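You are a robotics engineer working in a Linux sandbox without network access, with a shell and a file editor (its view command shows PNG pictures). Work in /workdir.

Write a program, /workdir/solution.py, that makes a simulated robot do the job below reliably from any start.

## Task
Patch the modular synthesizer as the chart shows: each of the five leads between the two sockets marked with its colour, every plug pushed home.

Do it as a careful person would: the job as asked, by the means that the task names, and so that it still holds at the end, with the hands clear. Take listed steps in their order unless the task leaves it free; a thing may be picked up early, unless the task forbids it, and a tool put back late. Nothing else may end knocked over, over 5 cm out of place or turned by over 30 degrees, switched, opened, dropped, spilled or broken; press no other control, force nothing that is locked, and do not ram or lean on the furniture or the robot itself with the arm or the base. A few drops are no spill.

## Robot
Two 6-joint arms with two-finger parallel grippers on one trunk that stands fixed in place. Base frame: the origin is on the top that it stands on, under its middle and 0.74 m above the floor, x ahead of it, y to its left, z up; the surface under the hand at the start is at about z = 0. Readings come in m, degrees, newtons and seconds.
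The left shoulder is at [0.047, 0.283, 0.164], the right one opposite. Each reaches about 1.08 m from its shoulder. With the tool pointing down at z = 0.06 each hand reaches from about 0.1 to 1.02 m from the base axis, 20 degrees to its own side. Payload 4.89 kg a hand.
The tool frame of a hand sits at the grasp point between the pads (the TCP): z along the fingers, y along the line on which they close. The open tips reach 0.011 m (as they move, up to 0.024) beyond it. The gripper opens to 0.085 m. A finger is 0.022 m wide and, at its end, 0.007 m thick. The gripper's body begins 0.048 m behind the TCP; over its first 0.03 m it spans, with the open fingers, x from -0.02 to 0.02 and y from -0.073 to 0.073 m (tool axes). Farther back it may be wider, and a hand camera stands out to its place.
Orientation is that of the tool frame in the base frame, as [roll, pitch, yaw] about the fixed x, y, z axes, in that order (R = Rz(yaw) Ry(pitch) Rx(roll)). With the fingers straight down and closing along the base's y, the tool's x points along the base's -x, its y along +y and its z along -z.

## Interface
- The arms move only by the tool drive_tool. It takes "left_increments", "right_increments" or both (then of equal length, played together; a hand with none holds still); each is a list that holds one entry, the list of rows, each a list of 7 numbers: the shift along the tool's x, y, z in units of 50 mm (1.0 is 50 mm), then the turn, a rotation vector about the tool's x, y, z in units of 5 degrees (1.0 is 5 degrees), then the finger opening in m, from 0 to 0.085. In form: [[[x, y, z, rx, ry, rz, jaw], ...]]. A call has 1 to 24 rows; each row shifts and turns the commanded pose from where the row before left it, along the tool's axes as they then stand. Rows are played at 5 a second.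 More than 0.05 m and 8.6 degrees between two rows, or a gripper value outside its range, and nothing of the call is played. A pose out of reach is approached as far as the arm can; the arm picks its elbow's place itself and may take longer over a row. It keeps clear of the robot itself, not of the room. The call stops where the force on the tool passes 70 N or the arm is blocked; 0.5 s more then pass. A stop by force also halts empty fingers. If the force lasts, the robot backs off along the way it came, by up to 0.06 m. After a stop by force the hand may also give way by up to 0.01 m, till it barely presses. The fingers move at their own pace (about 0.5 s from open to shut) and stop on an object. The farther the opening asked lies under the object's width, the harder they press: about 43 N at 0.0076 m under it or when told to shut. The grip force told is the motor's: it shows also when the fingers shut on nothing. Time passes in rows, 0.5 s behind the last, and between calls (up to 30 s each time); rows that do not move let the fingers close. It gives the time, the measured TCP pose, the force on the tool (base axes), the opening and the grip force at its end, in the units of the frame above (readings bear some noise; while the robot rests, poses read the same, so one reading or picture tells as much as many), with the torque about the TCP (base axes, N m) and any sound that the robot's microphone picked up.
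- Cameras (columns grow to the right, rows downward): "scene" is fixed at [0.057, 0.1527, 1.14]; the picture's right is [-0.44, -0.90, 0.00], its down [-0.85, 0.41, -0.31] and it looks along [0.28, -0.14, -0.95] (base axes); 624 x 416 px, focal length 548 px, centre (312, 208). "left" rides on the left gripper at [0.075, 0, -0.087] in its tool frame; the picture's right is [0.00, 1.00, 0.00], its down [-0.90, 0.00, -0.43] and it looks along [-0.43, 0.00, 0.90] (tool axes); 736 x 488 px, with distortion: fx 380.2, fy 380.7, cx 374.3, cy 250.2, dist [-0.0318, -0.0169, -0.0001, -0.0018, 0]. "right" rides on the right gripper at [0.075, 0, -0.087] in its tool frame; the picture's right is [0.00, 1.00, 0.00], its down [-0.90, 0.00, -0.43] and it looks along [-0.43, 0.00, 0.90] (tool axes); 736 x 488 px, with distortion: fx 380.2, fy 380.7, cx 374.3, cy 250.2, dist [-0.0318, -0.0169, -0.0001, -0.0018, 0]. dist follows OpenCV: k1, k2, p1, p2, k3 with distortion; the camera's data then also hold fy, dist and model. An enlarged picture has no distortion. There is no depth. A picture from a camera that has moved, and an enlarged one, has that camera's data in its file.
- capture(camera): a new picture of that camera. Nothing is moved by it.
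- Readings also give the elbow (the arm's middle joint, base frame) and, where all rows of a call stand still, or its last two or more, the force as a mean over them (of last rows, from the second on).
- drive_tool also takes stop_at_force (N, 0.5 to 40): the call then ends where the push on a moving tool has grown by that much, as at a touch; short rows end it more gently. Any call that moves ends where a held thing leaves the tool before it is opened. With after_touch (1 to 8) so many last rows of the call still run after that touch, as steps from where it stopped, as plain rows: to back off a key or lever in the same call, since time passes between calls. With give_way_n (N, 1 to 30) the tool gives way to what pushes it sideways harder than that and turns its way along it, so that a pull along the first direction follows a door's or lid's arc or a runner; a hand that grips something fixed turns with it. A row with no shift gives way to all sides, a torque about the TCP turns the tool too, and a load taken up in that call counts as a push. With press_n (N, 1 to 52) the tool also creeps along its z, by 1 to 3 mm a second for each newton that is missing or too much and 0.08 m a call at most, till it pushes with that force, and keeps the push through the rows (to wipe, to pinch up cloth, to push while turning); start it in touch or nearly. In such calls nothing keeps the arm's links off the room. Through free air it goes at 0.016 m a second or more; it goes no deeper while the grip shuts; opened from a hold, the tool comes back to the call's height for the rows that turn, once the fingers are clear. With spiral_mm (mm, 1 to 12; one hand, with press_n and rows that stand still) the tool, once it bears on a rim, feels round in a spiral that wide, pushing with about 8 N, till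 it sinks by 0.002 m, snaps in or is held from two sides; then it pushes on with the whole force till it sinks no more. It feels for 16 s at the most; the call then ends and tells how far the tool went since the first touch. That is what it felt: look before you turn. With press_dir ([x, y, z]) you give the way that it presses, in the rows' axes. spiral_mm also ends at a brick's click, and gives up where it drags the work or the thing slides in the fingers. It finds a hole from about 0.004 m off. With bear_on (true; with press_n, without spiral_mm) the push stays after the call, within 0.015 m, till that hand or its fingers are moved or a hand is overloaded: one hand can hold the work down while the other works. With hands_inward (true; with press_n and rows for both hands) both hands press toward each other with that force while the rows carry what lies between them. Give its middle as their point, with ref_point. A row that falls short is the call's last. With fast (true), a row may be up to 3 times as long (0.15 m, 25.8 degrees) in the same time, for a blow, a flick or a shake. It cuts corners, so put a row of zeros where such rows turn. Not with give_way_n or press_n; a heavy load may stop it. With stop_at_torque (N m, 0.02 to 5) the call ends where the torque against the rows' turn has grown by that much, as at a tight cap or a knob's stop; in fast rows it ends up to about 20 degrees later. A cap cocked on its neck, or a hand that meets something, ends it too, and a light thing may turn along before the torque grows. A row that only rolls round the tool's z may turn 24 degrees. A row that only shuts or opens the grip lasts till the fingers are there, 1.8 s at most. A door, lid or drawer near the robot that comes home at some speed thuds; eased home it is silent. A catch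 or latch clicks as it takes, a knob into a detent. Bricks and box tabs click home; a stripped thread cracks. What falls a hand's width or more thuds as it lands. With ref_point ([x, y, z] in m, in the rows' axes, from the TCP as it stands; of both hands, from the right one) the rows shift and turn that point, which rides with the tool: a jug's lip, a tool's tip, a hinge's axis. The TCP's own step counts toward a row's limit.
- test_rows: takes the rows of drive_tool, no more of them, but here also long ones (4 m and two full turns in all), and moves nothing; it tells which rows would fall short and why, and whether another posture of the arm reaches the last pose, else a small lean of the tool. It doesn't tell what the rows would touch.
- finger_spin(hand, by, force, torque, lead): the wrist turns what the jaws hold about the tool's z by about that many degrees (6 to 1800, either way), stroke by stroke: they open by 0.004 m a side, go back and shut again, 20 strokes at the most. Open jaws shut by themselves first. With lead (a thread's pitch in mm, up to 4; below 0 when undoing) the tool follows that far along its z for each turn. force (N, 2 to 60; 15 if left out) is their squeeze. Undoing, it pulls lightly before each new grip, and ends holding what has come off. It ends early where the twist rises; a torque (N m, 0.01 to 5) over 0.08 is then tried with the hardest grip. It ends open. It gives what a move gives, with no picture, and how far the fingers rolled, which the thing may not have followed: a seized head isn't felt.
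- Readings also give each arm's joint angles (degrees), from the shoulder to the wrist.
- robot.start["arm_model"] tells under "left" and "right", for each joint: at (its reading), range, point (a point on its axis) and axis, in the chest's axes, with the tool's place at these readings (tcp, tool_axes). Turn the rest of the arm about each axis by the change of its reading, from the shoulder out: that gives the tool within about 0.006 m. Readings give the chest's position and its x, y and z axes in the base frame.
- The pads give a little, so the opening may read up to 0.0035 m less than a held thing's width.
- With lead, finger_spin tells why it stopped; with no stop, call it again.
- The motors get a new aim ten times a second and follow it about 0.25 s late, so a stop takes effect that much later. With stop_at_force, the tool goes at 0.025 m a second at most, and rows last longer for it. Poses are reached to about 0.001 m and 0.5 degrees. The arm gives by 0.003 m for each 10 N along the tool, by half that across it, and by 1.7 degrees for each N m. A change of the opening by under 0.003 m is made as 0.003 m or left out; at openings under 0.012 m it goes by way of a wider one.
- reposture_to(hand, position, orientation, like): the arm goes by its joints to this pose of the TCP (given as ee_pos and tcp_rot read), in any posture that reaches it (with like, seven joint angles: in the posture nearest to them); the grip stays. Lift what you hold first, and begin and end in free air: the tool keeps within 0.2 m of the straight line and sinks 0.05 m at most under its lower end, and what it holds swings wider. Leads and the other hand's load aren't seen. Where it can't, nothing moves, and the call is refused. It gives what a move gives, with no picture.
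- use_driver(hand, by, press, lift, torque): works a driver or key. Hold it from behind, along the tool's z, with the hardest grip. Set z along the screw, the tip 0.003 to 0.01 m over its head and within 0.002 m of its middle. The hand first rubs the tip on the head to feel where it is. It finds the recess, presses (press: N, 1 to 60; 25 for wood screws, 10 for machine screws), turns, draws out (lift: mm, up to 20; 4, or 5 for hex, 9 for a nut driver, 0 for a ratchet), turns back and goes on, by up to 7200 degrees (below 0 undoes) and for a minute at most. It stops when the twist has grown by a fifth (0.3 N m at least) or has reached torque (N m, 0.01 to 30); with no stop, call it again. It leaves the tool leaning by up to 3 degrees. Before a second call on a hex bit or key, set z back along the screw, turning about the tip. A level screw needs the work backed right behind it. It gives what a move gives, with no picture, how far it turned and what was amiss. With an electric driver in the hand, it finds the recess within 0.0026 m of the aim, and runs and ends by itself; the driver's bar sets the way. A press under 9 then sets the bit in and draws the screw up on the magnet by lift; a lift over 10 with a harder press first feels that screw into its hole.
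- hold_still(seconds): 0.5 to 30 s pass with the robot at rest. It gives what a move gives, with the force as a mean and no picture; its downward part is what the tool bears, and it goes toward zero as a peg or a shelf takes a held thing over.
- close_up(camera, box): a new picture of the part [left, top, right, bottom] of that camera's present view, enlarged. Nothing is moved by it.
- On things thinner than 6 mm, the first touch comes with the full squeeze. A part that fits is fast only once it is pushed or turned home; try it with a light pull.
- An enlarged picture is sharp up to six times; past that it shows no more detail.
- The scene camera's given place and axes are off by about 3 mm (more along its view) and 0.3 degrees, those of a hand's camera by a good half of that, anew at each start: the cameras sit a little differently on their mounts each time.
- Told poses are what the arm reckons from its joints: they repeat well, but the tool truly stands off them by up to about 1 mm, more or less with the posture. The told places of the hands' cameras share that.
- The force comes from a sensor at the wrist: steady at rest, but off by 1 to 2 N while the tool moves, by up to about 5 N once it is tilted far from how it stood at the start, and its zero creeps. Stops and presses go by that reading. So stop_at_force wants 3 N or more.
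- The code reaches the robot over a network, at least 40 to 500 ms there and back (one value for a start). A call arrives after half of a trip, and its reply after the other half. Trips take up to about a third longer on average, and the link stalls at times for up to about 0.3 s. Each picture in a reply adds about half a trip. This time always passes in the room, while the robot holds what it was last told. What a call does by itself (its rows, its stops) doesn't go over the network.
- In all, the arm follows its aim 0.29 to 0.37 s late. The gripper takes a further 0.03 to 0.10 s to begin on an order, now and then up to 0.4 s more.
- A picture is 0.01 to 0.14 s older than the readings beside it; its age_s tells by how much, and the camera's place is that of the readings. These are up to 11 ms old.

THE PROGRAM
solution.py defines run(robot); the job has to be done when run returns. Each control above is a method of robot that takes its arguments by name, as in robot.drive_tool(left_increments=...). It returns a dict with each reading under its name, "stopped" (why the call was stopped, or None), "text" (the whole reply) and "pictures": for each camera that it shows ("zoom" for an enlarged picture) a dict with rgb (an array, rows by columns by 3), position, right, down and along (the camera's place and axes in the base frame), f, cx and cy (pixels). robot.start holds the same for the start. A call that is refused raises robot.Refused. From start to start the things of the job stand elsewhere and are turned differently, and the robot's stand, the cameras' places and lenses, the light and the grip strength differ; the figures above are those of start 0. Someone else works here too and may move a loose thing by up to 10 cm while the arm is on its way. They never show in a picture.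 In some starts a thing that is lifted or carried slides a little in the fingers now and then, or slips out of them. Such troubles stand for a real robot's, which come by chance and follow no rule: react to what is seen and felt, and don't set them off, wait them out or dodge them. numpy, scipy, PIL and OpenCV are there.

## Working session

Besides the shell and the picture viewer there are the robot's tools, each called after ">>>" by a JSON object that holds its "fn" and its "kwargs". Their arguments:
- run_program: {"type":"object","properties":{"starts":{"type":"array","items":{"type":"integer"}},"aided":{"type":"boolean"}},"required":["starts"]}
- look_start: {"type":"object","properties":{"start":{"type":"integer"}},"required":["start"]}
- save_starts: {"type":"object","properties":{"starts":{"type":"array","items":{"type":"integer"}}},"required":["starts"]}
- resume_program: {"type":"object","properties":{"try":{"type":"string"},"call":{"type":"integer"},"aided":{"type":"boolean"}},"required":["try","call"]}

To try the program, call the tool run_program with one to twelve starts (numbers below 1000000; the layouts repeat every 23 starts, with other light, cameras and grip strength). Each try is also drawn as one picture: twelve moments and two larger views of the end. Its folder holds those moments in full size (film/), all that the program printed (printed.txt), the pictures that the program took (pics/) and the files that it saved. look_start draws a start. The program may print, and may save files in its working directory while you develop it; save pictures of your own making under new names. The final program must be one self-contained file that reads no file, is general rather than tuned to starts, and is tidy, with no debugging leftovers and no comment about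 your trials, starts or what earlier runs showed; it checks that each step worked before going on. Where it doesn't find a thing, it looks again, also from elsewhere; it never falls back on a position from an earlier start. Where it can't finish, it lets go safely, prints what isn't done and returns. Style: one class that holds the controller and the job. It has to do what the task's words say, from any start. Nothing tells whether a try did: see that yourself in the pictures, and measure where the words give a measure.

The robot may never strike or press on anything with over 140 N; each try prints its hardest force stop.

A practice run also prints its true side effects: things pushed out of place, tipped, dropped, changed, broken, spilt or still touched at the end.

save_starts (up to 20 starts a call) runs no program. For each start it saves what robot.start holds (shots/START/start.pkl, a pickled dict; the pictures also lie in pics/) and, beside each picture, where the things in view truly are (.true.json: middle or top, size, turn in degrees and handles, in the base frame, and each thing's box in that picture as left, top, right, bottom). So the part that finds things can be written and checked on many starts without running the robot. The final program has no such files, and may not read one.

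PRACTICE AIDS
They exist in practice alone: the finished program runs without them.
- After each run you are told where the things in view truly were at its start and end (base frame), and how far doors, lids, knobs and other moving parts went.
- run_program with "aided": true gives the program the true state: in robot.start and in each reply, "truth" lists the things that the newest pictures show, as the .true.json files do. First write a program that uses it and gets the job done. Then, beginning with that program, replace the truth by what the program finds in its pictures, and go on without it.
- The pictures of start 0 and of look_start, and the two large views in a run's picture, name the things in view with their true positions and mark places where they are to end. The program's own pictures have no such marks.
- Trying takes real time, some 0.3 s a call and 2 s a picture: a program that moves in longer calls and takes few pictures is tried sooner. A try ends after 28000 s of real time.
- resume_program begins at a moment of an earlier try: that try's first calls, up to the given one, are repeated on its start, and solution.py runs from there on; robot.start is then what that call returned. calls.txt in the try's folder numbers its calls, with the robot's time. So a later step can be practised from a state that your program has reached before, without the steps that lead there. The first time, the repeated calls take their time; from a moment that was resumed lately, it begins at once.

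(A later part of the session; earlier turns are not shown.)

View /workdir/pics/hands.png

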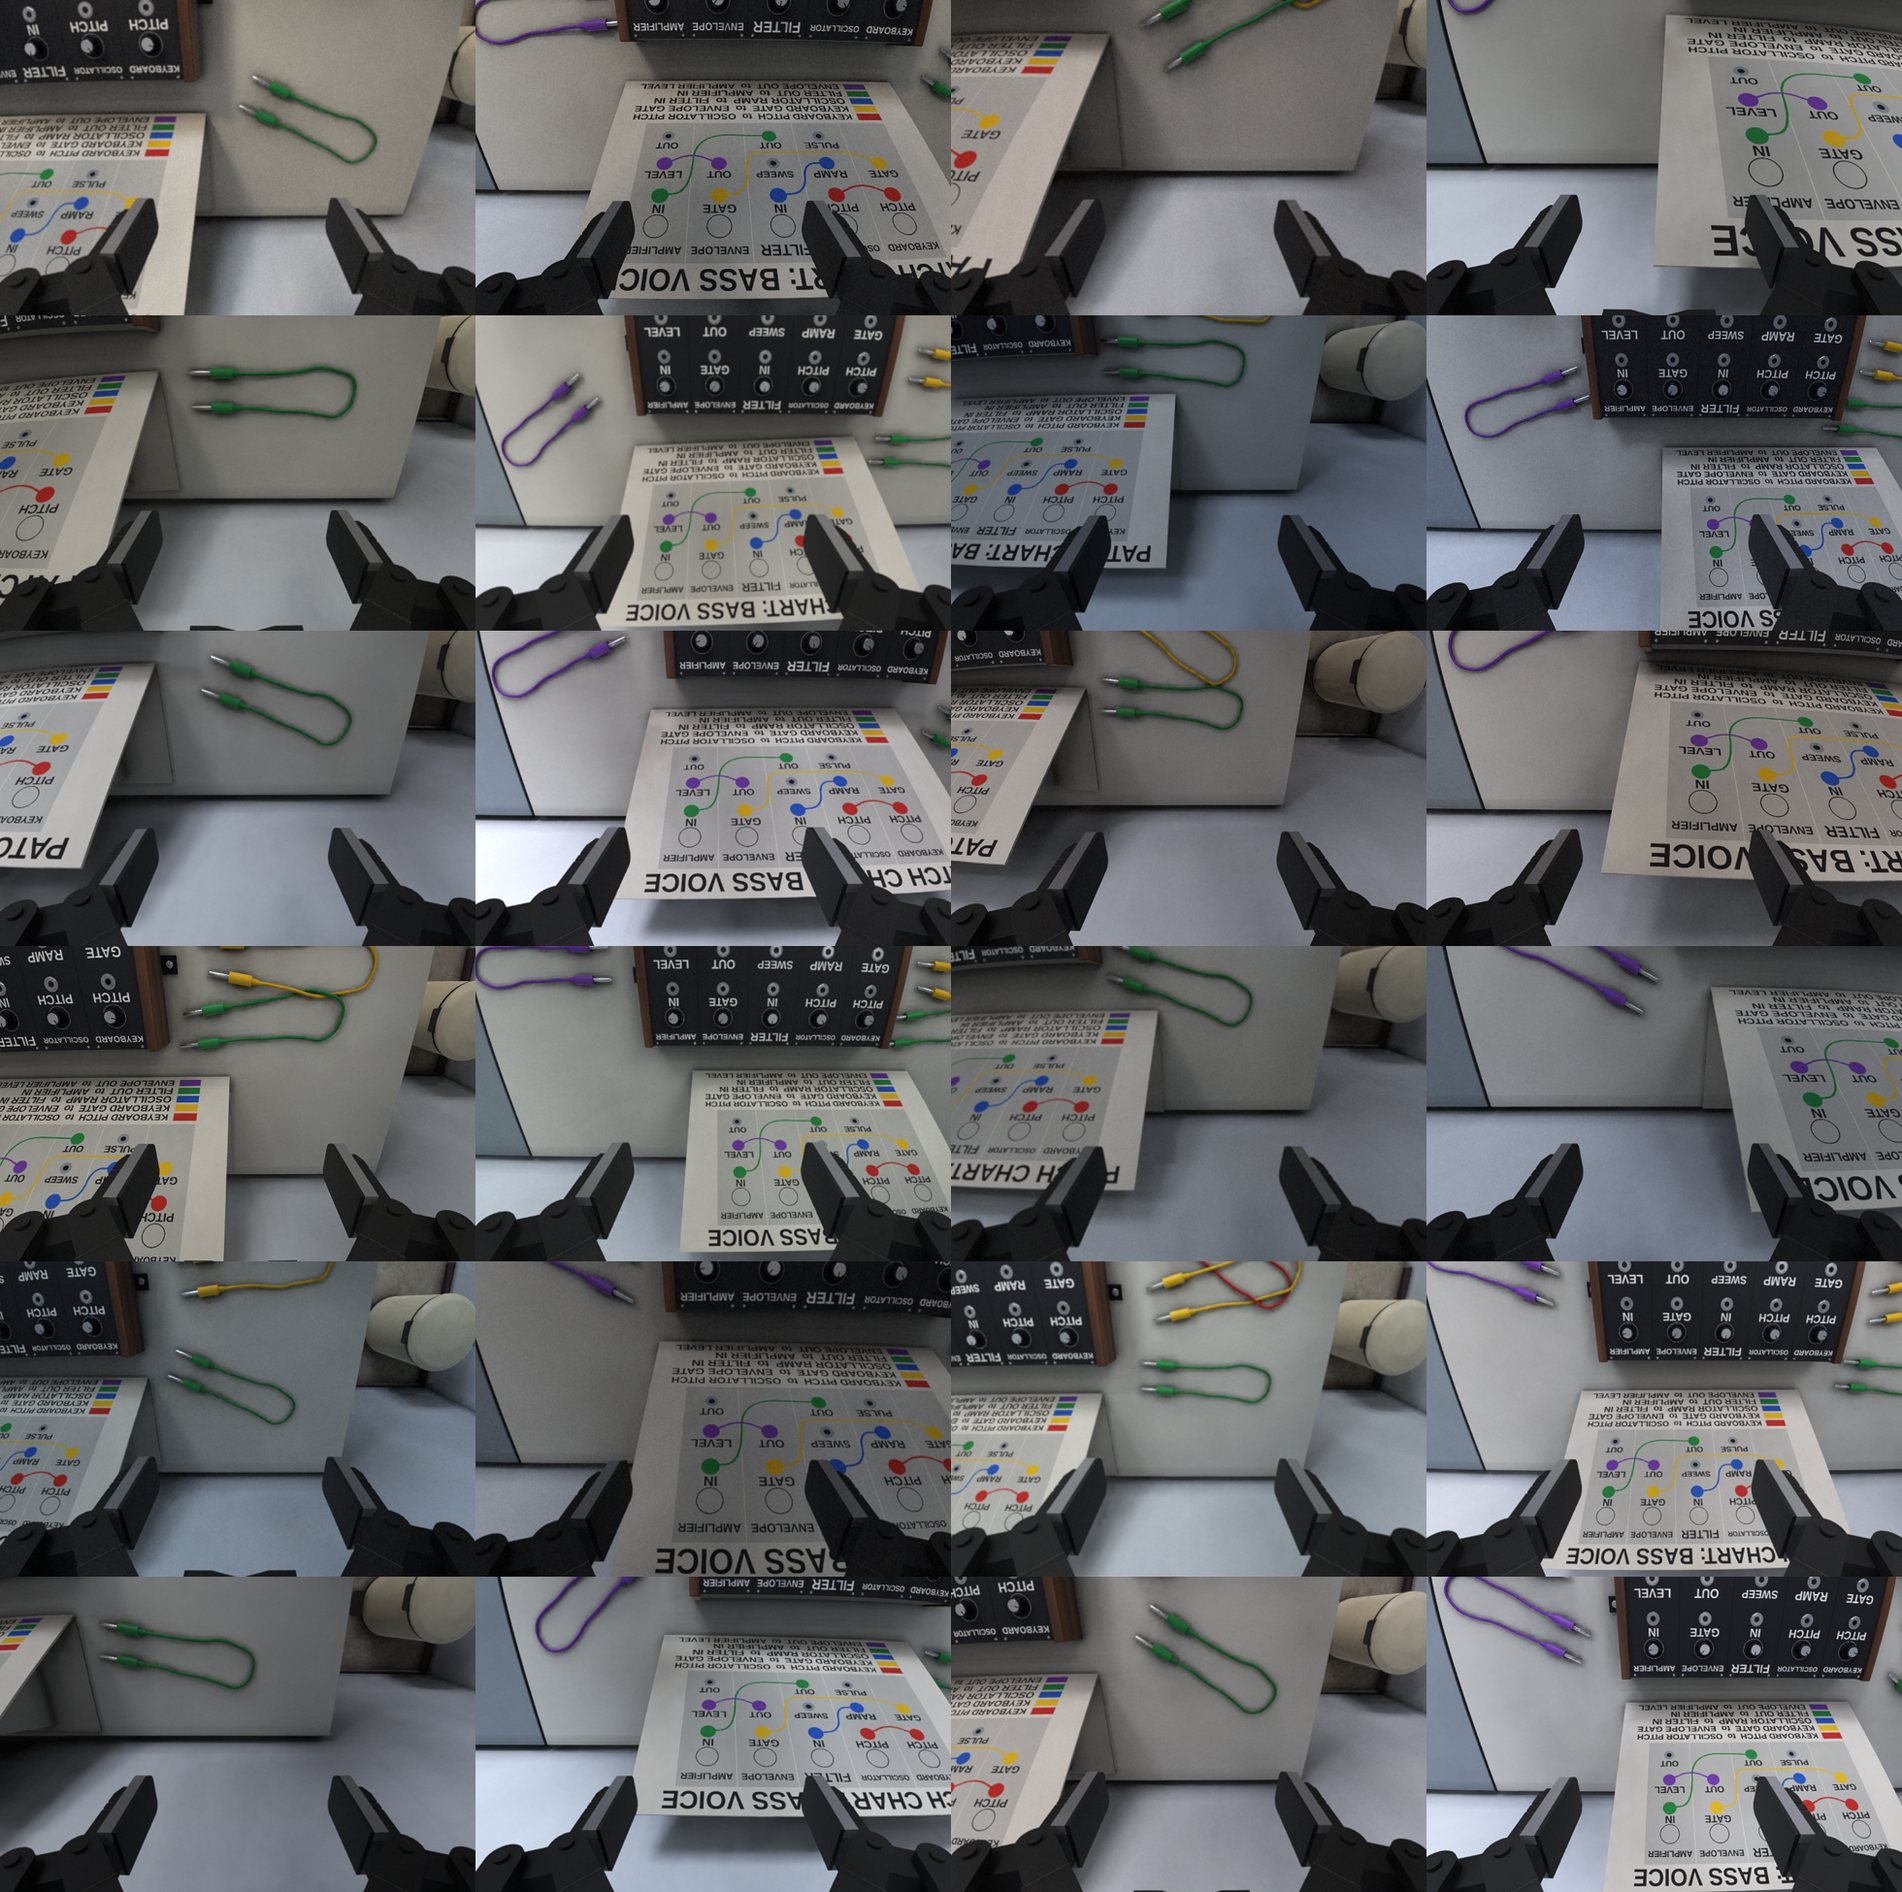

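```bash
mkdir -p /workdir/dev; cd /workdir; cat > dev/base.py <<'EOF'
import numpy as np, cv2, pickle, time
from scipy.spatial.transform import Rotation as Rot

def unit(v):
    v=np.asarray(v,float); return v/np.linalg.norm(v)
def frame(z,xhint):
    z=unit(z); x=np.asarray(xhint,float); x=unit(x-z*(x@z)); return np.column_stack([x,np.cross(z,x),z])
UP=np.array([0,0,1.])
class X:
    def __init__(s,robot):
        s.r=robot; s.last=robot.start; s.jaw={h:robot.start[h+'_width'] for h in('left','right')}; s.n=0
        s.jaw={h:min(.085,v) for h,v in s.jaw.items()}
    def pose(s,h):
        return np.array(s.last[h+'_ee_pos']),Rot.from_euler('xyz',s.last[h+'_tcp_rot'],degrees=True).as_matrix()
    def rows(s,h,way,jaw,step=.045,turn=8.):
        p,R=s.pose(h); out=[]
        for q,Q in way:
            q=np.asarray(q,float); Q=R if Q is None else Q
            rv=Rot.from_matrix(R.T@Q).as_rotvec()
            n=max(1,int(np.ceil(max(np.linalg.norm(q-p)/step,np.degrees(np.linalg.norm(rv))/turn))))
            d=(q-p)/n
            for i in range(n):
                out.append([*(R.T@d/.05),*(np.degrees(rv)/n/5),jaw]); R=R@Rot.from_rotvec(rv/n).as_matrix()
            p=q
        return [[float(v) for v in r] for r in out]
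    def go(s,h,p,R=None,jaw=None,step=.045,turn=8.,**kw):
        if jaw is not None: s.jaw[h]=jaw
        rows=s.rows(h,[(p,R)],s.jaw[h],step,turn)
        for i in range(0,len(rows),24):
            t=time.time()
            s.last=s.r.drive_tool(**{h+'_increments':[rows[i:i+24]]},**kw)
            if s.last['stopped']: print('STOP',s.last['stopped']); break
        q,Q=s.pose(h)
        print(h,'t=%.1f'%s.last['time_s'],'err mm',np.round((q-p)*1000,1),'deg',0 if R is None else round(np.degrees(Rot.from_matrix(R.T@Q).magnitude()),2),'F',s.last[h+'_ft_force'],'w',s.last[h+'_width'],s.last[h+'_finger_force'],'j',s.last[h+'_joint angles'],list(s.last.get('pictures',{})))
        return s.last
    def grip(s,h,jaw):
        s.jaw[h]=jaw
        s.last=s.r.drive_tool(**{h+'_increments':[[[0,0,0,0,0,0,jaw]]]})
        print('grip',h,s.last[h+'_width'],s.last[h+'_finger_force'],s.last[h+'_ft_force'],s.last[h+'_ee_pos'])
    def shot(s,cam,name,box=None):
        r=s.r.capture(camera=cam) if box is None else s.r.close_up(camera=cam,box=box)
        p=list(r['pictures'].values())[0]
        p=dict(p); p['state']={k:v for k,v in s.last.items() if k not in('pictures','arm_model')}
        pickle.dump(p,open(name+'.pkl','wb')); cv2.imwrite(name+'.png',p['rgb'][...,::-1])
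        return r
EOF
cat > dev/e1.py <<'EOF'
def run(robot):
    x=X(robot)
    def camdown(az):  # camera looks straight down, picture's up points to azimuth az
        a=np.array([np.cos(az),np.sin(az),0]); c,s=.9027,.4303
        return frame(-UP*c+a*s, a*c+UP*s)
    D=frame(-UP,[-1,0,0])
    x.go('right',[.45,-.35,.35],D)
    print(x.last['text']); print(x.last.keys())
    x.go('left',[.38,0.0,.28],D)
    r=x.shot('left','panel_a'); print(r['text'],r.keys())
    r=x.shot('left','panel_az',[250,100,500,266]); print(r['text'],{k:v for k,v in r['pictures']['zoom'].items() if k!='rgb'},r['pictures']['zoom']['rgb'].shape)
    R=frame([-.4303,0,-.9027],[-1,0,0])
    x.go('left',[.33,0.0,.22],R)
    x.shot('left','panel_b')
    x.go('left',[.33,0.06,.13],R)
    x.shot('left','panel_c')
    x.shot('left','panel_cz',[300,180,440,280])
    x.go('left',[.30,0.24,.2],R)
    x.go('left',[.27,0.24,.06],R)
    x.shot('left','plug_a')
    x.shot('left','plug_az',[250,150,500,316])
    x.go('left',[.35,0.2,.25],D,jaw=0.014)
    x.shot('left','closed')
    x.go('right',[.35,-.15,.32],frame([0,.9,-.43],[0,0,1]))
    x.shot('right','side')
    x.shot('scene','scene')
EOF
cat dev/base.py dev/e1.py > solution.py
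```

```text
(no output)
```

>>> {"fn": "run_program", "kwargs": {"starts": [0]}}

```text
start 0: the program ran to its end; ended at 19 s after 18 calls; force stops 0; side effects: none; picture: runs/003_start0/film.png
truly, at the start (base frame, m): red patch lead middle [0.225, 0.267, 0.003]; red patch plug middle [0.186, 0.143, 0.007], turned 26.0 degrees; red patch plug middle [0.233, 0.137, 0.007], turned 161.0 degrees; yellow patch lead middle [0.315, 0.361, 0.003]; yellow patch plug middle [0.268, 0.241, 0.007], turned 8.0 degrees; yellow patch plug middle [0.314, 0.232, 0.007], turned 162.0 degrees; blue patch lead middle [0.194, -0.329, 0.003]; blue patch plug middle [0.123, -0.22, 0.007], turned 12.0 degrees; blue patch plug middle [0.168, -0.201, 0.007], turned -140.0 degrees; green patch lead middle [0.563, 0.398, 0.003]; green patch plug middle [0.487, 0.293, 0.007], turned 104.0 degrees; green patch plug middle [0.531, 0.273, 0.007], turned 121.0 degrees; purple patch lead middle [0.431, -0.383, 0.003]; purple patch plug middle [0.401, -0.257, 0.007], turned -20.0 degrees; purple patch plug middle [0.449, -0.254, 0.007], turned -14.0 degrees; patch chart middle [0.625, -0.022, 0.133], turned -90.0 degrees
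truly, at the end (base frame, m): red patch lead middle [0.225, 0.267, 0.003]; red patch plug middle [0.186, 0.143, 0.007], turned 26.0 degrees; red patch plug middle [0.233, 0.137, 0.007], turned 161.0 degrees; yellow patch lead middle [0.315, 0.361, 0.003]; yellow patch plug middle [0.268, 0.241, 0.007], turned 8.0 degrees; yellow patch plug middle [0.314, 0.232, 0.007], turned 162.0 degrees; blue patch lead middle [0.194, -0.329, 0.003]; blue patch plug middle [0.123, -0.22, 0.007], turned 12.0 degrees; blue patch plug middle [0.168, -0.201, 0.007], turned -140.0 degrees; green patch lead middle [0.563, 0.398, 0.003]; green patch plug middle [0.487, 0.293, 0.007], turned 104.0 degrees; green patch plug middle [0.531, 0.273, 0.007], turned 121.0 degrees; purple patch lead middle [0.431, -0.383, 0.003]; purple patch plug middle [0.449, -0.254, 0.007], turned -14.0 degrees; patch chart middle [0.625, -0.022, 0.133], turned -90.0 degrees
m [-1.1  0.   0.6] deg 0.32 F [-0.4, 0.0, -0.1] w 0.085 0.1 j [-9.8, -16.5, 0.0, 103.4, 87.1, 89.7, -9.8] []
time_s: 2.1
left_ee_pos: [0.5047, 0.245, 0.3032]
left_tcp_rot: [-179.9, -0.1, -179.9]
left_ft_force: [0.0, 0.1, 0.2]
left_moment: [-0.03, -0.01, 0.01]
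left_width: 0.085
left_finger_force: 0.0
left_joint angles: [5.2, -4.1, 0.0, 100.4, 96.2, 89.9, 5.3]
left_elbow: [0.029, 0.4159, 0.588]
right_ee_pos: [0.4489, -0.35, 0.3506]
right_tcp_rot: [179.7, 0.1, 180.0]
right_ft_force: [-0.4, 0.0, -0.1]
right_moment: [-0.02, -0.03, -0.01]
right_width: 0.085
right_finger_force: 0.1
right_joint angles: [-9.8, -16.5, 0.0, 103.4, 87.1, 89.7, -9.8]
right_elbow: [-0.0581, -0.393, 0.5718]
right joints allow a turn about the tool's z of: [180.0, -160.0]
chest position: [-0.0001, -0.0, 0.1641]
chest axes: [[1.0, -0.0001, 0.0], [0.0001, 1.0, 0.0], [0.0, 0.0, 1.0]]
dict_keys(['stopped', 'text', 'time_s', 'left_ee_pos', 'left_tcp_rot', 'left_ft_force', 'left_moment', 'left_width', 'left_finger_force', 'left_joint angles', 'left_elbow', 'right_ee_pos', 'right_tcp_rot', 'right_ft_force', 'right_moment', 'right_width', 'right_finger_force', 'right_joint angles', 'right_elbow', "right joints allow a turn about the tool's z of", 'chest position', 'chest axes', 'pictures'])
left t=4.4 err mm [-0.4 -0.7 -0.6] deg 0.22 F [0.3, 0.6, 0.0] w 0.085 0.0 j [38.1, 3.4, 0.0, 96.4, 99.7, 90.0, 38.3] []
taken dict_keys(['stopped', 'text', 'taken', 'pictures'])
2.90 times; it has an f, cx and cy of its own {'position': array([ 0.3059, -0.0014,  0.3661]), 'right': array([-0.0026,  1.    , -0.0015]), 'down': array([0.9032, 0.003 , 0.4292]), 'along': array([ 4.292e-01, -2.000e-04, -9.032e-01]), 'f': 1103.8, 'cx': 364.9, 'cy': 440.3, 'age_s': 0.08} (486, 736, 3)
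left t=6.5 err mm [1.  0.4 0.4] deg 0.21 F [-0.1, -1.4, -0.8] w 0.085 0.1 j [34.4, 10.2, 0.0, 95.6, 84.6, 75.9, 31.8] []
left t=8.2 err mm [-0.5  0.6  0.1] deg 0.23 F [0.2, -1.7, -0.7] w 0.085 0.0 j [28.8, 9.4, 0.0, 110.7, 97.4, 77.8, 26.4] []
left t=10.4 err mm [ 0.2 -0.4  0.5] deg 0.18 F [0.0, -1.7, -0.8] w 0.085 0.1 j [7.5, -13.6, 0.0, 120.7, 81.8, 86.8, 6.6] []
left t=12.0 err mm [ 0.2  1.1 -0.2] deg 0.46 F [0.0, -1.5, -0.3] w 0.085 0.1 j [8.1, -5.4, 0.0, 138.2, 107.2, 86.8, 7.1] []
left t=14.3 err mm [-1.  -0.4  1.2] deg 0.45 F [0.2, 0.1, -0.5] w 0.0137 0.1 j [15.8, -20.5, 0.0, 120.7, 100.6, 90.2, 16.0] []
right t=18.1 err mm [ 0.1 -0.2 -0.2] deg 0.19 F [-0.4, -6.4, -4.6] w 0.085 0.0 j [-17.0, -29.7, 0.0, 128.0, 66.7, 30.3, 54.7] []
```

```bash
cd /workdir; ls -R runs/003_start0; cat runs/003_start0/calls.txt
```

```text
runs/003_start0:
calls.txt
closed.pkl
closed.png
film
film.png
panel_a.pkl
panel_a.png
panel_az.pkl
panel_az.png
panel_b.pkl
panel_b.png
panel_c.pkl
panel_c.png
panel_cz.pkl
panel_cz.png
pics
plug_a.pkl
plug_a.png
plug_az.pkl
plug_az.png
printed.txt
scene.pkl
scene.png
side.pkl
side.png
solution.py

runs/003_start0/film:
00_0s.png
01_0s.png
02_7s.png
03_7s.png
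04_12s.png
05_12s.png
06_18s.png
07_18s.png
08_18s.png
09_18s.png
10_19s.png
11_19s.png

runs/003_start0/pics:
000_left.json
000_left.png
000_right.json
000_right.png
000_scene.json
000_scene.png
003_left.json
003_left.png
004_zoom.json
004_zoom.png
007_left.json
007_left.png
009_left.json
009_left.png
010_zoom.json
010_zoom.png
014_left.json
014_left.png
015_zoom.json
015_zoom.png
017_left.json
017_left.png
020_right.json
020_right.png
021_scene.json
021_scene.png
1 2.1 s drive_tool
2 4.4 s drive_tool
3 4.6 s capture
4 4.9 s close_up
5 6.5 s drive_tool
6 6.7 s capture
7 8.2 s drive_tool
8 8.3 s capture
9 8.6 s close_up
10 10.4 s drive_tool
11 12.0 s drive_tool
12 12.1 s capture
13 12.4 s close_up
14 14.3 s drive_tool
15 14.4 s capture
16 18.1 s drive_tool
17 18.2 s capture
18 18.5 s capture
```

View /workdir/runs/003_start0/film.png

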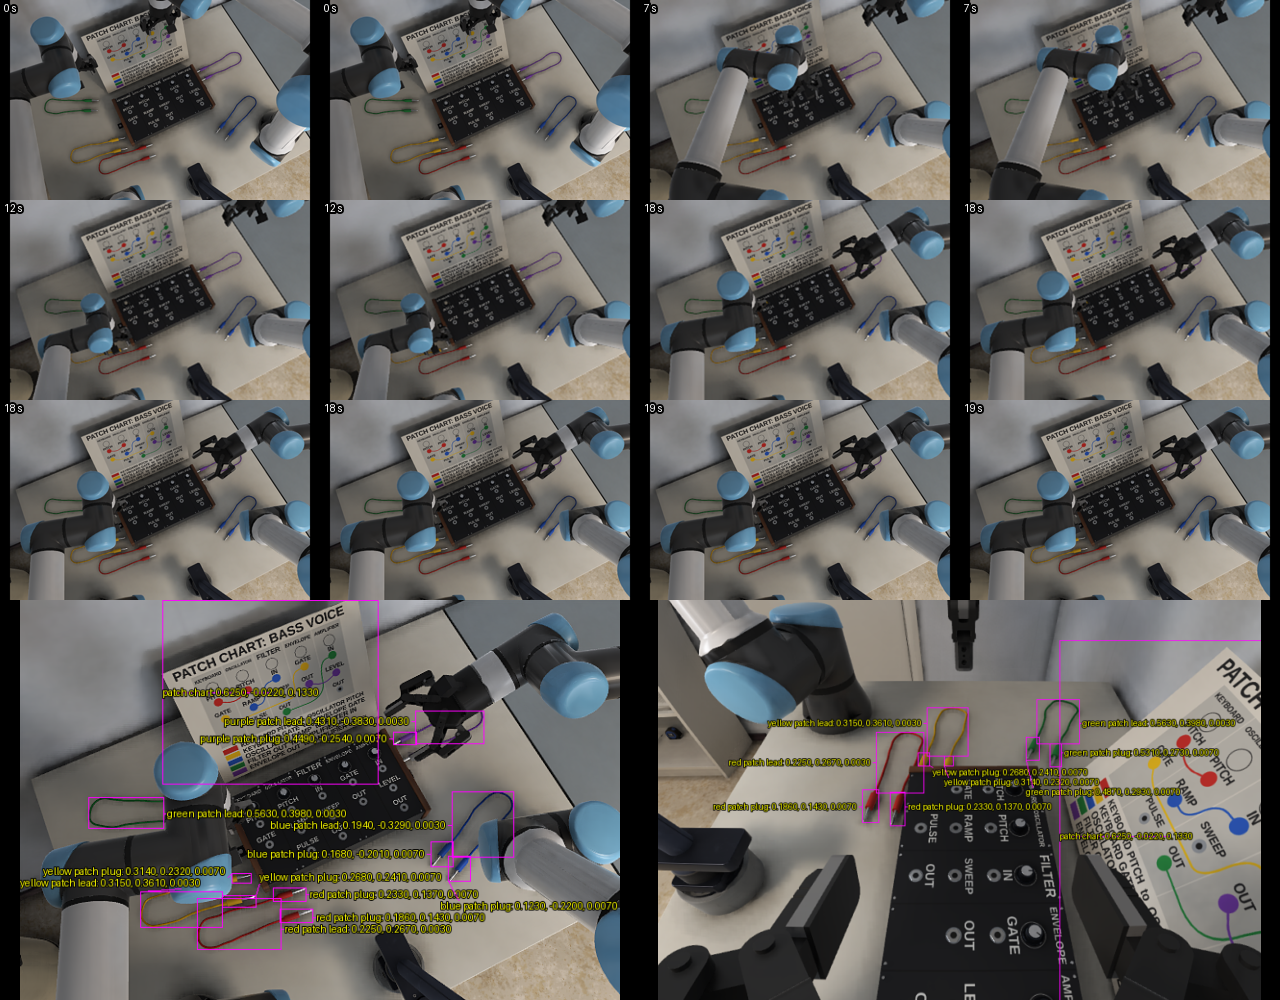

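```bash
cd /workdir; cat > dev/mont.py <<'EOF'
import sys,cv2,numpy as np
from PIL import Image,ImageDraw
def mont(files,out,cols=2,w=736):
    ims=[Image.open(f).convert('RGB') for f in files]
    ims=[i.resize((w,int(i.height*w/i.width)),Image.LANCZOS) for i in ims]
    h=max(i.height for i in ims); rows=(len(ims)+cols-1)//cols
    W=Image.new('RGB',(w*cols,h*rows))
    for n,(i,f) in enumerate(zip(ims,files)):
        ImageDraw.Draw(i).text((4,4),f.split('/')[-1],fill=(255,0,255))
        W.paste(i,((n%cols)*w,(n//cols)*h))
    W.save(out)
if __name__=='__main__':
    mont(sys.argv[3:],'/workdir/pics/m.png',int(sys.argv[1]),int(sys.argv[2]))
EOF
cd runs/003_start0; python3 ../../dev/mont.py 2 736 panel_a.png panel_b.png panel_c.png panel_cz.png plug_a.png plug_az.png closed.png side.png
```

```text
(no output)
```

View /workdir/pics/m.png

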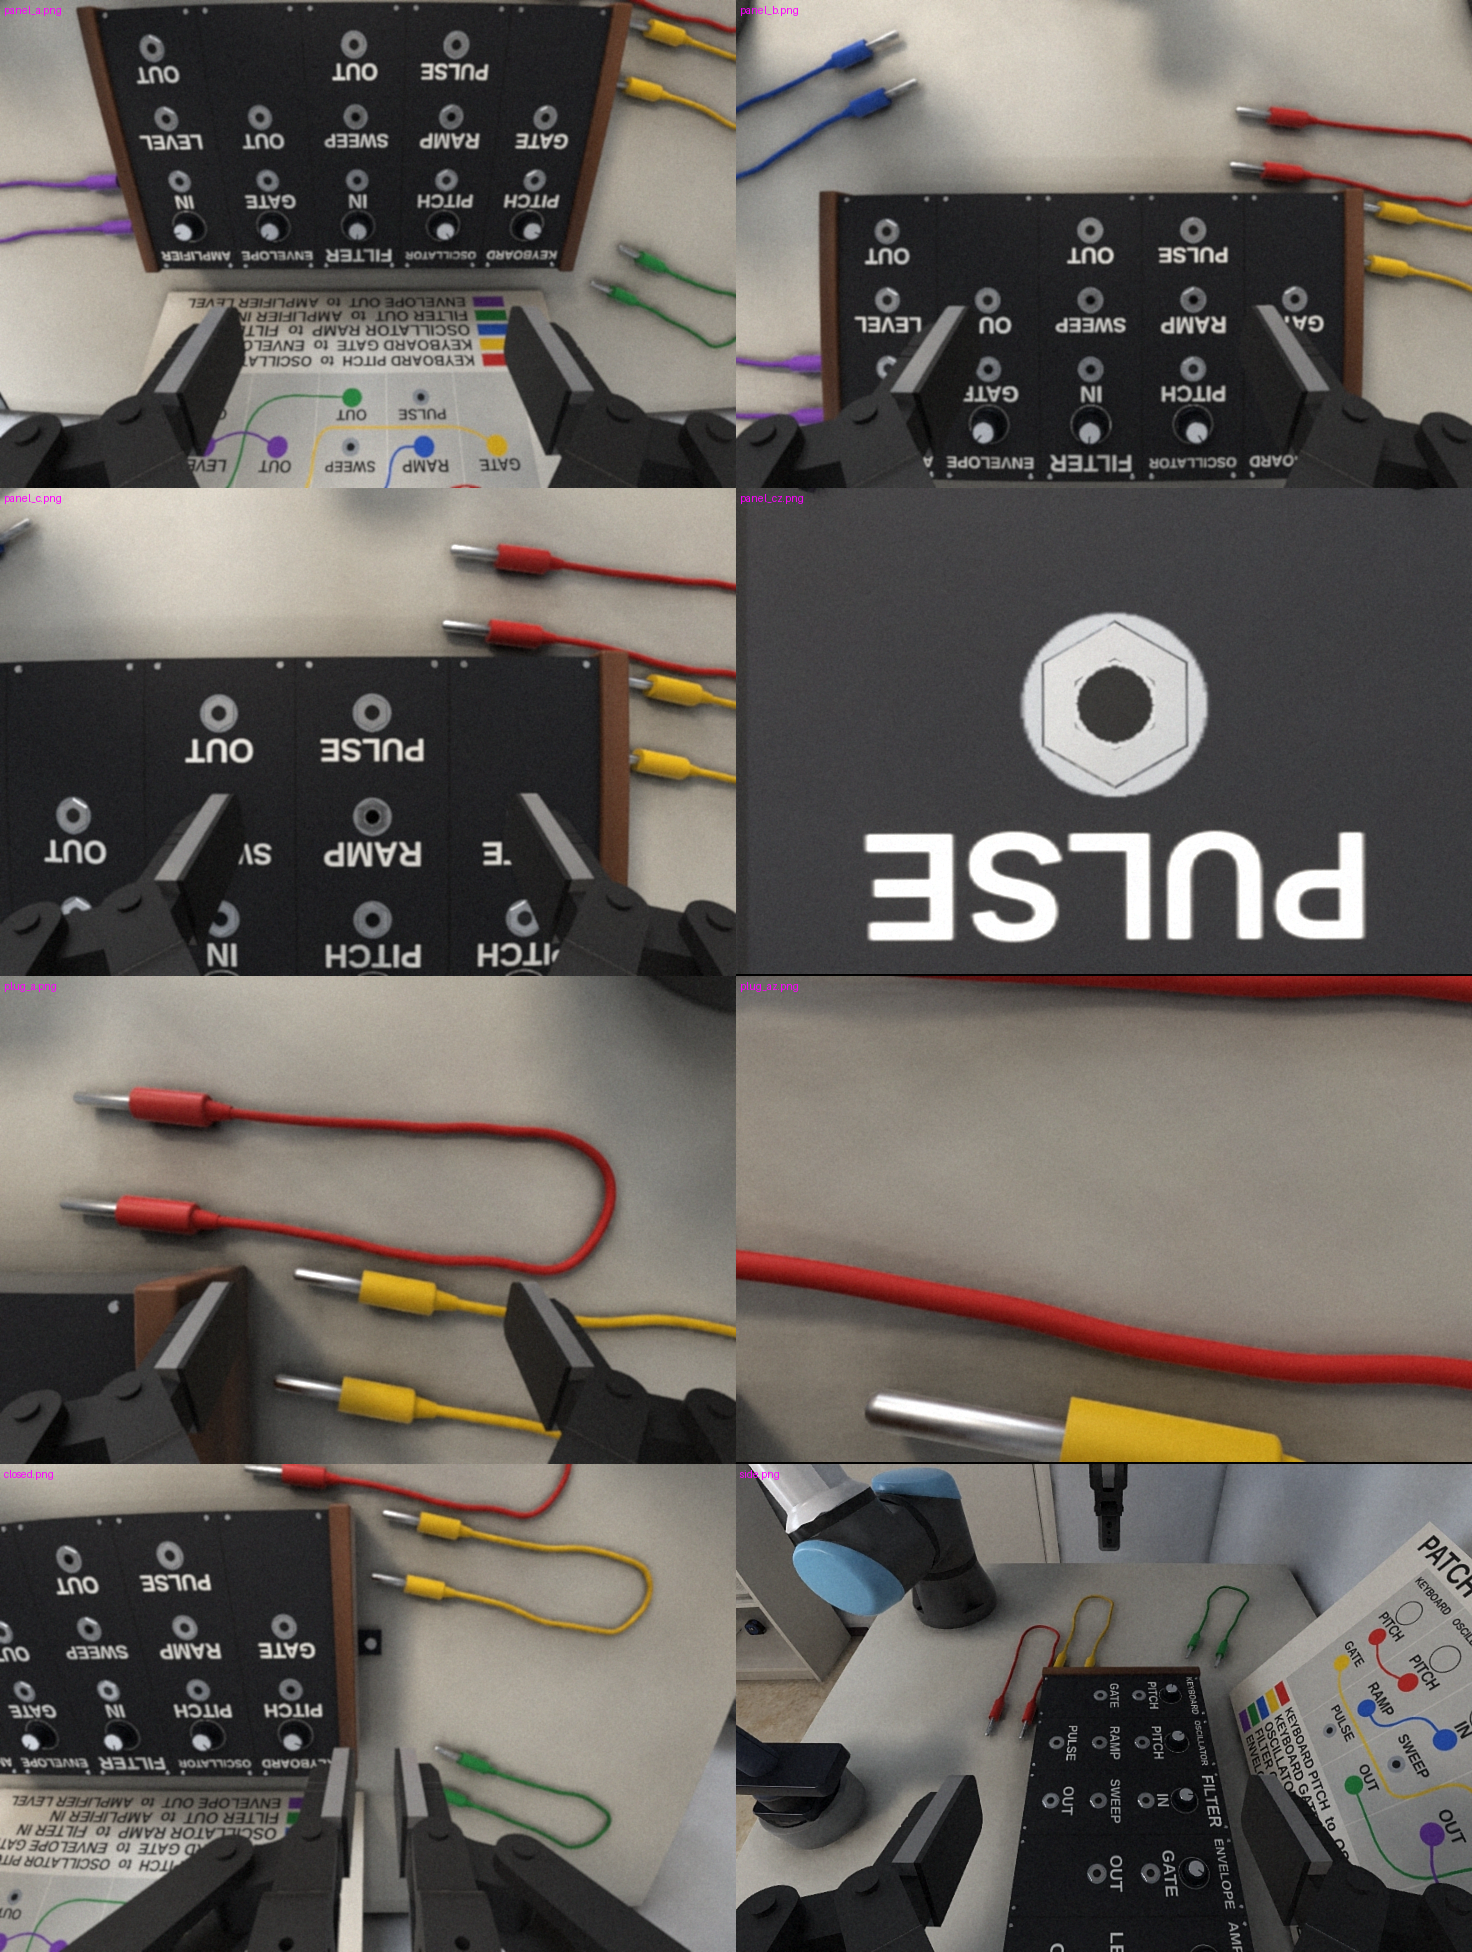

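```bash
cd /workdir; cat > dev/geo.py <<'EOF'
import numpy as np,cv2,pickle
def load(f): return pickle.load(open(f,'rb'))
def ray(p,uv):
    uv=np.asarray(uv,float).reshape(-1,1,2)
    K=np.array([[p['f'],0,p['cx']],[0,p.get('fy',p['f']),p['cy']],[0,0,1]])
    n=cv2.undistortPoints(uv,K,np.array(p.get('dist',[0,0,0,0,0]),float)).reshape(-1,2)
    d=n[:,:1]*p['right']+n[:,1:]*p['down']+p['along']
    return d/np.linalg.norm(d,axis=1,keepdims=True)
def onz(p,uv,z):
    d=ray(p,uv); return p['position']+d*((z-p['position'][2])/d[:,2:])
def tri(obs):
    A=np.zeros((3,3));b=np.zeros(3)
    for p,uv in obs:
        d=ray(p,uv)[0];M=np.eye(3)-np.outer(d,d);A+=M;b+=M@p['position']
    return np.linalg.solve(A,b)
EOF
cd dev; python3 -c "
from geo import *
np.set_printoptions(precision=4,suppress=True)
D='../runs/003_start0/'
a,b,c,s,pl=[load(D+n+'.pkl') for n in ['panel_a','panel_b','panel_c','side','plug_a']]
print('pulse',tri([(a,(456,44)),(b,(1193-736,230)),(c,(372,712-488)),(s,(1056-736,1742-1464))]))
print('out',tri([(a,(353,44)),(b,(1090-736,230)),(c,(218,713-488)),(s,(1051-736,1801-1464))]))
print('ramp',tri([(a,(451,117)),(b,(1193-736,299)),(c,(372,817-488)),(s,(1100-736,1742-1464))]))
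print('pitch',tri([(a,(446,180)),(b,(1193-736,369)),(c,(372,918-488)),(s,(1143-736,1742-1464))]))
print('knob top',tri([(a,(444,231)),(b,(1196-736,432)),(s,(1182-736,1741-1464))]))
z=0.06
print(onz(b,[(886-736,231),(1090-736,230),(1193-736,230),(887-736,299),(987-736,299),(1090-736,299),(1193-736,299),(1294-736,299),(988-736,369),(1090-736,369),(1193-736,369),(821-736,191),(1363-736,189),(1090-736,193),(1090-736,482),(1090-736,425)],z))
P=onz(pl,[(74,1098-976),(130,1102-976),(208,1109-976),(234,1112-976),(295,1273-976),(361,1286-976),(436,1298-976),(466,1304-976)],.007);print(P,np.linalg.norm(np.diff(P,axis=0),axis=1))
"

```

```text
pulse [0.2872 0.0576 0.0601]
out [ 0.2877 -0.0164  0.058 ]
ramp [0.3374 0.058  0.0593]
pitch [0.3876 0.0584 0.058 ]
knob top [0.434  0.0608 0.0571]
[[ 0.2887 -0.163   0.06  ]
 [ 0.2879 -0.0156  0.06  ]
 [ 0.2877  0.0579  0.06  ]
 [ 0.3378 -0.1623  0.06  ]
 [ 0.3373 -0.0892  0.06  ]
 [ 0.337  -0.0155  0.06  ]
 [ 0.3369  0.0581  0.06  ]
 [ 0.337   0.1312  0.06  ]
 [ 0.3876 -0.0887  0.06  ]
 [ 0.3871 -0.0154  0.06  ]
 [ 0.3871  0.0584  0.06  ]
 [ 0.2594 -0.2126  0.06  ]
 [ 0.2574  0.1826  0.06  ]
 [ 0.2615 -0.0156  0.06  ]
 [ 0.4699 -0.0153  0.06  ]
 [ 0.4278 -0.0153  0.06  ]]
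[[0.1832 0.1075 0.007 ]
 [0.1858 0.1336 0.007 ]
 [0.1896 0.1685 0.007 ]
 [0.191  0.1798 0.007 ]
 [0.2606 0.2061 0.007 ]
 [0.2663 0.2344 0.007 ]
 [0.2717 0.2667 0.007 ]
 [0.2744 0.2797 0.007 ]] [0.0263 0.035  0.0115 0.0744 0.0289 0.0327 0.0133]
```

```bash
cd /workdir; cat > dev/e2.py <<'EOF'
def look(eye,tgt,up=UP):
    a=unit(np.array(tgt)-np.array(eye)); u=unit(up-a*(up@a)); c,s=.9027,.4303
    R=frame(a*c+u*s,u*c-a*s)
    return np.array(eye)-R@[.075,0,-.087],R
def run(robot):
    x=X(robot)
    al=np.radians(55)
    cen=np.array([.487,.293,.007]); p=unit([-.015,-.031,0])
    R=frame(p*np.sin(al)-UP*np.cos(al),p*np.cos(al)+UP*np.sin(al))
    corner=np.array([-.011,0,.0235])
    tgt=cen-p*.012; tgt[2]=0
    T=tgt-R@corner
    x.go('right',*look([.35,-.1,.40],[.45,.3,.2]))
    x.go('left',[.5,.33,.25],R,jaw=.014)
    x.go('left',T-p*.06+UP*.03,R)
    x.go('left',T-p*.06+UP*.03+R[:,1]*.02,R)
    x.shot('right','a0')
    x.go('left',T+UP*.03,R,jaw=.04)
    x.shot('left','a1')
    x.go('left',T-UP*.012,R,stop_at_force=4)
    print(x.last['text'])
    x.go('left',T+UP*.002,R)
    x.shot('left','a2')
    x.grip('left',0)
    x.shot('left','a3')
    x.go('left',T+UP*.05,R)
    x.shot('left','a4')
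    x.go('left',[.45,.25,.25],R)
    x.shot('right','a5')
    x.go('right',*look([.35,-.2,.40],[.40,.2,.3]))
    R2=frame(-UP*np.sin(al)-p*np.cos(al)*-1*-1,-UP)  # placeholder
    d=unit([0.3,-1,0])
    R2=frame(-UP*np.sin(al)+d*np.cos(al),-UP*np.cos(al)-d*np.sin(al))
    x.go('left',[.4,.2,.55],R)
    x.shot('right','a6')
    x.shot('right','a7')
    x.shot('right','a8')
    robot.hold_still(seconds=3)
    x.shot('right','a9')
    x.shot('left','a10')
    x.go('right',*look([.4,-.15,.6],[.40,.3,.63]))
    x.shot('right','a11')
EOF
cat dev/base.py dev/e2.py > solution.py
```

```text
(no output)
```

>>> {"fn": "run_program", "kwargs": {"starts": [0]}}

```text
start 0: the program ran to its end; ended at 30 s after 26 calls; force stops 0; side effects: patch green a is still touched; picture: runs/004_start0/film.png
truly, at the start (base frame, m): red patch lead middle [0.225, 0.267, 0.003]; red patch plug middle [0.186, 0.143, 0.007], turned 26.0 degrees; red patch plug middle [0.233, 0.137, 0.007], turned 161.0 degrees; yellow patch lead middle [0.315, 0.361, 0.003]; yellow patch plug middle [0.268, 0.241, 0.007], turned 8.0 degrees; yellow patch plug middle [0.314, 0.232, 0.007], turned 162.0 degrees; blue patch lead middle [0.194, -0.329, 0.003]; blue patch plug middle [0.123, -0.22, 0.007], turned 12.0 degrees; blue patch plug middle [0.168, -0.201, 0.007], turned -140.0 degrees; green patch lead middle [0.563, 0.398, 0.003]; green patch plug middle [0.487, 0.293, 0.007], turned 104.0 degrees; green patch plug middle [0.531, 0.273, 0.007], turned 121.0 degrees; purple patch lead middle [0.431, -0.383, 0.003]; purple patch plug middle [0.401, -0.257, 0.007], turned -20.0 degrees; purple patch plug middle [0.449, -0.254, 0.007], turned -14.0 degrees; patch chart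 middle [0.625, -0.022, 0.133], turned -90.0 degrees
truly, at the end (base frame, m): red patch lead middle [0.225, 0.267, 0.003]; red patch plug middle [0.186, 0.143, 0.007], turned 26.0 degrees; red patch plug middle [0.233, 0.137, 0.007], turned 161.0 degrees; yellow patch lead middle [0.315, 0.361, 0.003]; yellow patch plug middle [0.268, 0.241, 0.007], turned 8.0 degrees; yellow patch plug middle [0.314, 0.232, 0.007], turned 162.0 degrees; blue patch lead middle [0.194, -0.329, 0.003]; blue patch plug middle [0.123, -0.22, 0.007], turned 12.0 degrees; blue patch plug middle [0.168, -0.201, 0.007], turned -140.0 degrees; green patch lead middle [0.43, 0.246, 0.363]; green patch plug middle [0.388, 0.178, 0.533], turned 59.0 degrees; green patch plug middle [0.47, 0.235, 0.145], turned 58.0 degrees; purple patch lead middle [0.431, -0.383, 0.003]; purple patch plug middle [0.401, -0.257, 0.007], turned -20.0 degrees; purple patch plug middle [0.449, -0.254, 0.007], turned -14.0 degrees; patch chart middle [0.625, -0.022, 0.133], turned -90.0 degrees
 0.2 F [1.0, -1.3, -1.3] w 0.0137 0.1 j [-24.0, 10.4, 0.0, 97.3, 60.2, 58.3, 25.8] []
left t=9.4 err mm [-0.5 -0.9 -0.3] deg 0.08 F [0.8, -1.3, -1.7] w 0.0137 0.0 j [-26.7, 28.2, 0.0, 105.8, 85.4, 60.2, 23.7] []
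left t=10.4 err mm [ 0.3 -0.1  0.2] deg 0.34 F [1.4, -1.5, -1.5] w 0.0137 0.0 j [-28.6, 26.6, 0.0, 108.4, 85.7, 61.3, 22.5] []
left t=11.8 err mm [-0.5  0.2 -0.2] deg 0.3 F [0.9, -0.9, -2.0] w 0.0398 0.0 j [-22.7, 24.6, 0.0, 112.3, 89.8, 57.3, 26.6] []
STOP stopped in row 1 (left hand): the force on the tool changed by as much as was asked; the commanded pose now lies on the row's line, as far along as the tool got
left t=14.4 err mm [ 0.1 -0.1 11. ] deg 0.21 F [1.2, -1.3, -0.7] w 0.0398 0.1 j [-22.6, 28.1, 0.0, 113.2, 94.1, 57.2, 26.8] []
time_s: 14.4
left_ee_pos: [0.498, 0.3154, 0.0215]
left_tcp_rot: [179.8, -55.1, -115.8]
left_ft_force: [1.2, -1.3, -0.7]
left_moment: [-0.06, 0.2, -0.19]
left_width: 0.0398
left_finger_force: 0.1
left_joint angles: [-22.6, 28.1, 0.0, 113.2, 94.1, 57.2, 26.8]
left_elbow: [0.2469, 0.491, 0.5391]
right_ee_pos: [0.3708, -0.0166, 0.3247]
right_tcp_rot: [162.5, -88.4, 93.6]
right_ft_force: [0.1, -9.0, -6.3]
right_moment: [0.88, -0.16, 0.32]
right_width: 0.085
right_finger_force: 0.1
right_joint angles: [7.5, 11.8, 0.0, 141.1, 238.8, 21.4, 175.7]
right_elbow: [0.1451, -0.402, 0.5799]
left joints allow a turn about the tool's z of: [200.0, -140.0]
chest position: [-0.0001, -0.0, 0.1641]
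chest axes: [[1.0, 0.0, 0.0], [0.0, 1.0, 0.0], [0.0, 0.0, 1.0]]
stopped in row 1 (left hand): the force on the tool changed by as much as was asked; the commanded pose now lies on the row's line, as far along as the tool got
left t=15.3 err mm [ 0.  -0.1 -0.1] deg 0.64 F [1.2, -1.2, -1.6] w 0.0398 0.0 j [-22.8, 27.2, 0.0, 113.9, 94.8, 57.0, 27.1] []
grip left 0.014 43.2 [1.1, -1.1, -1.9] [0.4978, 0.3154, 0.0245]
left t=18.3 err mm [-0.2  0.3  0. ] deg 0.21 F [1.1, -1.4, -2.0] w 0.014 42.7 j [-22.7, 22.5, 0.0, 111.4, 86.8, 57.3, 26.8] []
left t=20.4 err mm [0.8 0.4 0.4] deg 0.21 F [1.4, -1.0, -2.2] w 0.014 43.1 j [-17.3, 2.4, 0.0, 106.9, 64.8, 53.4, 31.4] []
right t=21.6 err mm [  6.9  72.8 -17.3] deg 13.77 F [0.1, -8.6, -6.4] w 0.085 0.2 j [4.9, 11.5, 0.0, 141.6, 239.7, 17.8, 176.3] []
left t=23.7 err mm [-1.   0.2 -0.4] deg 0.2 F [1.5, -1.1, -2.4] w 0.014 43.0 j [-12.7, -3.1, 0.0, 67.9, 23.0, 50.2, 35.6] []
right t=29.6 err mm [ -27.     8.3 -229.4] deg 32.76 F [0.2, -9.0, -6.8] w 0.085 0.2 j [4.3, 7.9, 0.0, 140.0, 233.7, 16.1, 175.0] []
```

```bash
cd /workdir/runs/004_start0; python3 ../../dev/mont.py 3 640 a0.png a1.png a2.png a3.png a4.png a5.png a6.png a7.png a8.png a9.png a10.png a11.png
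```

```text
(no output)
```

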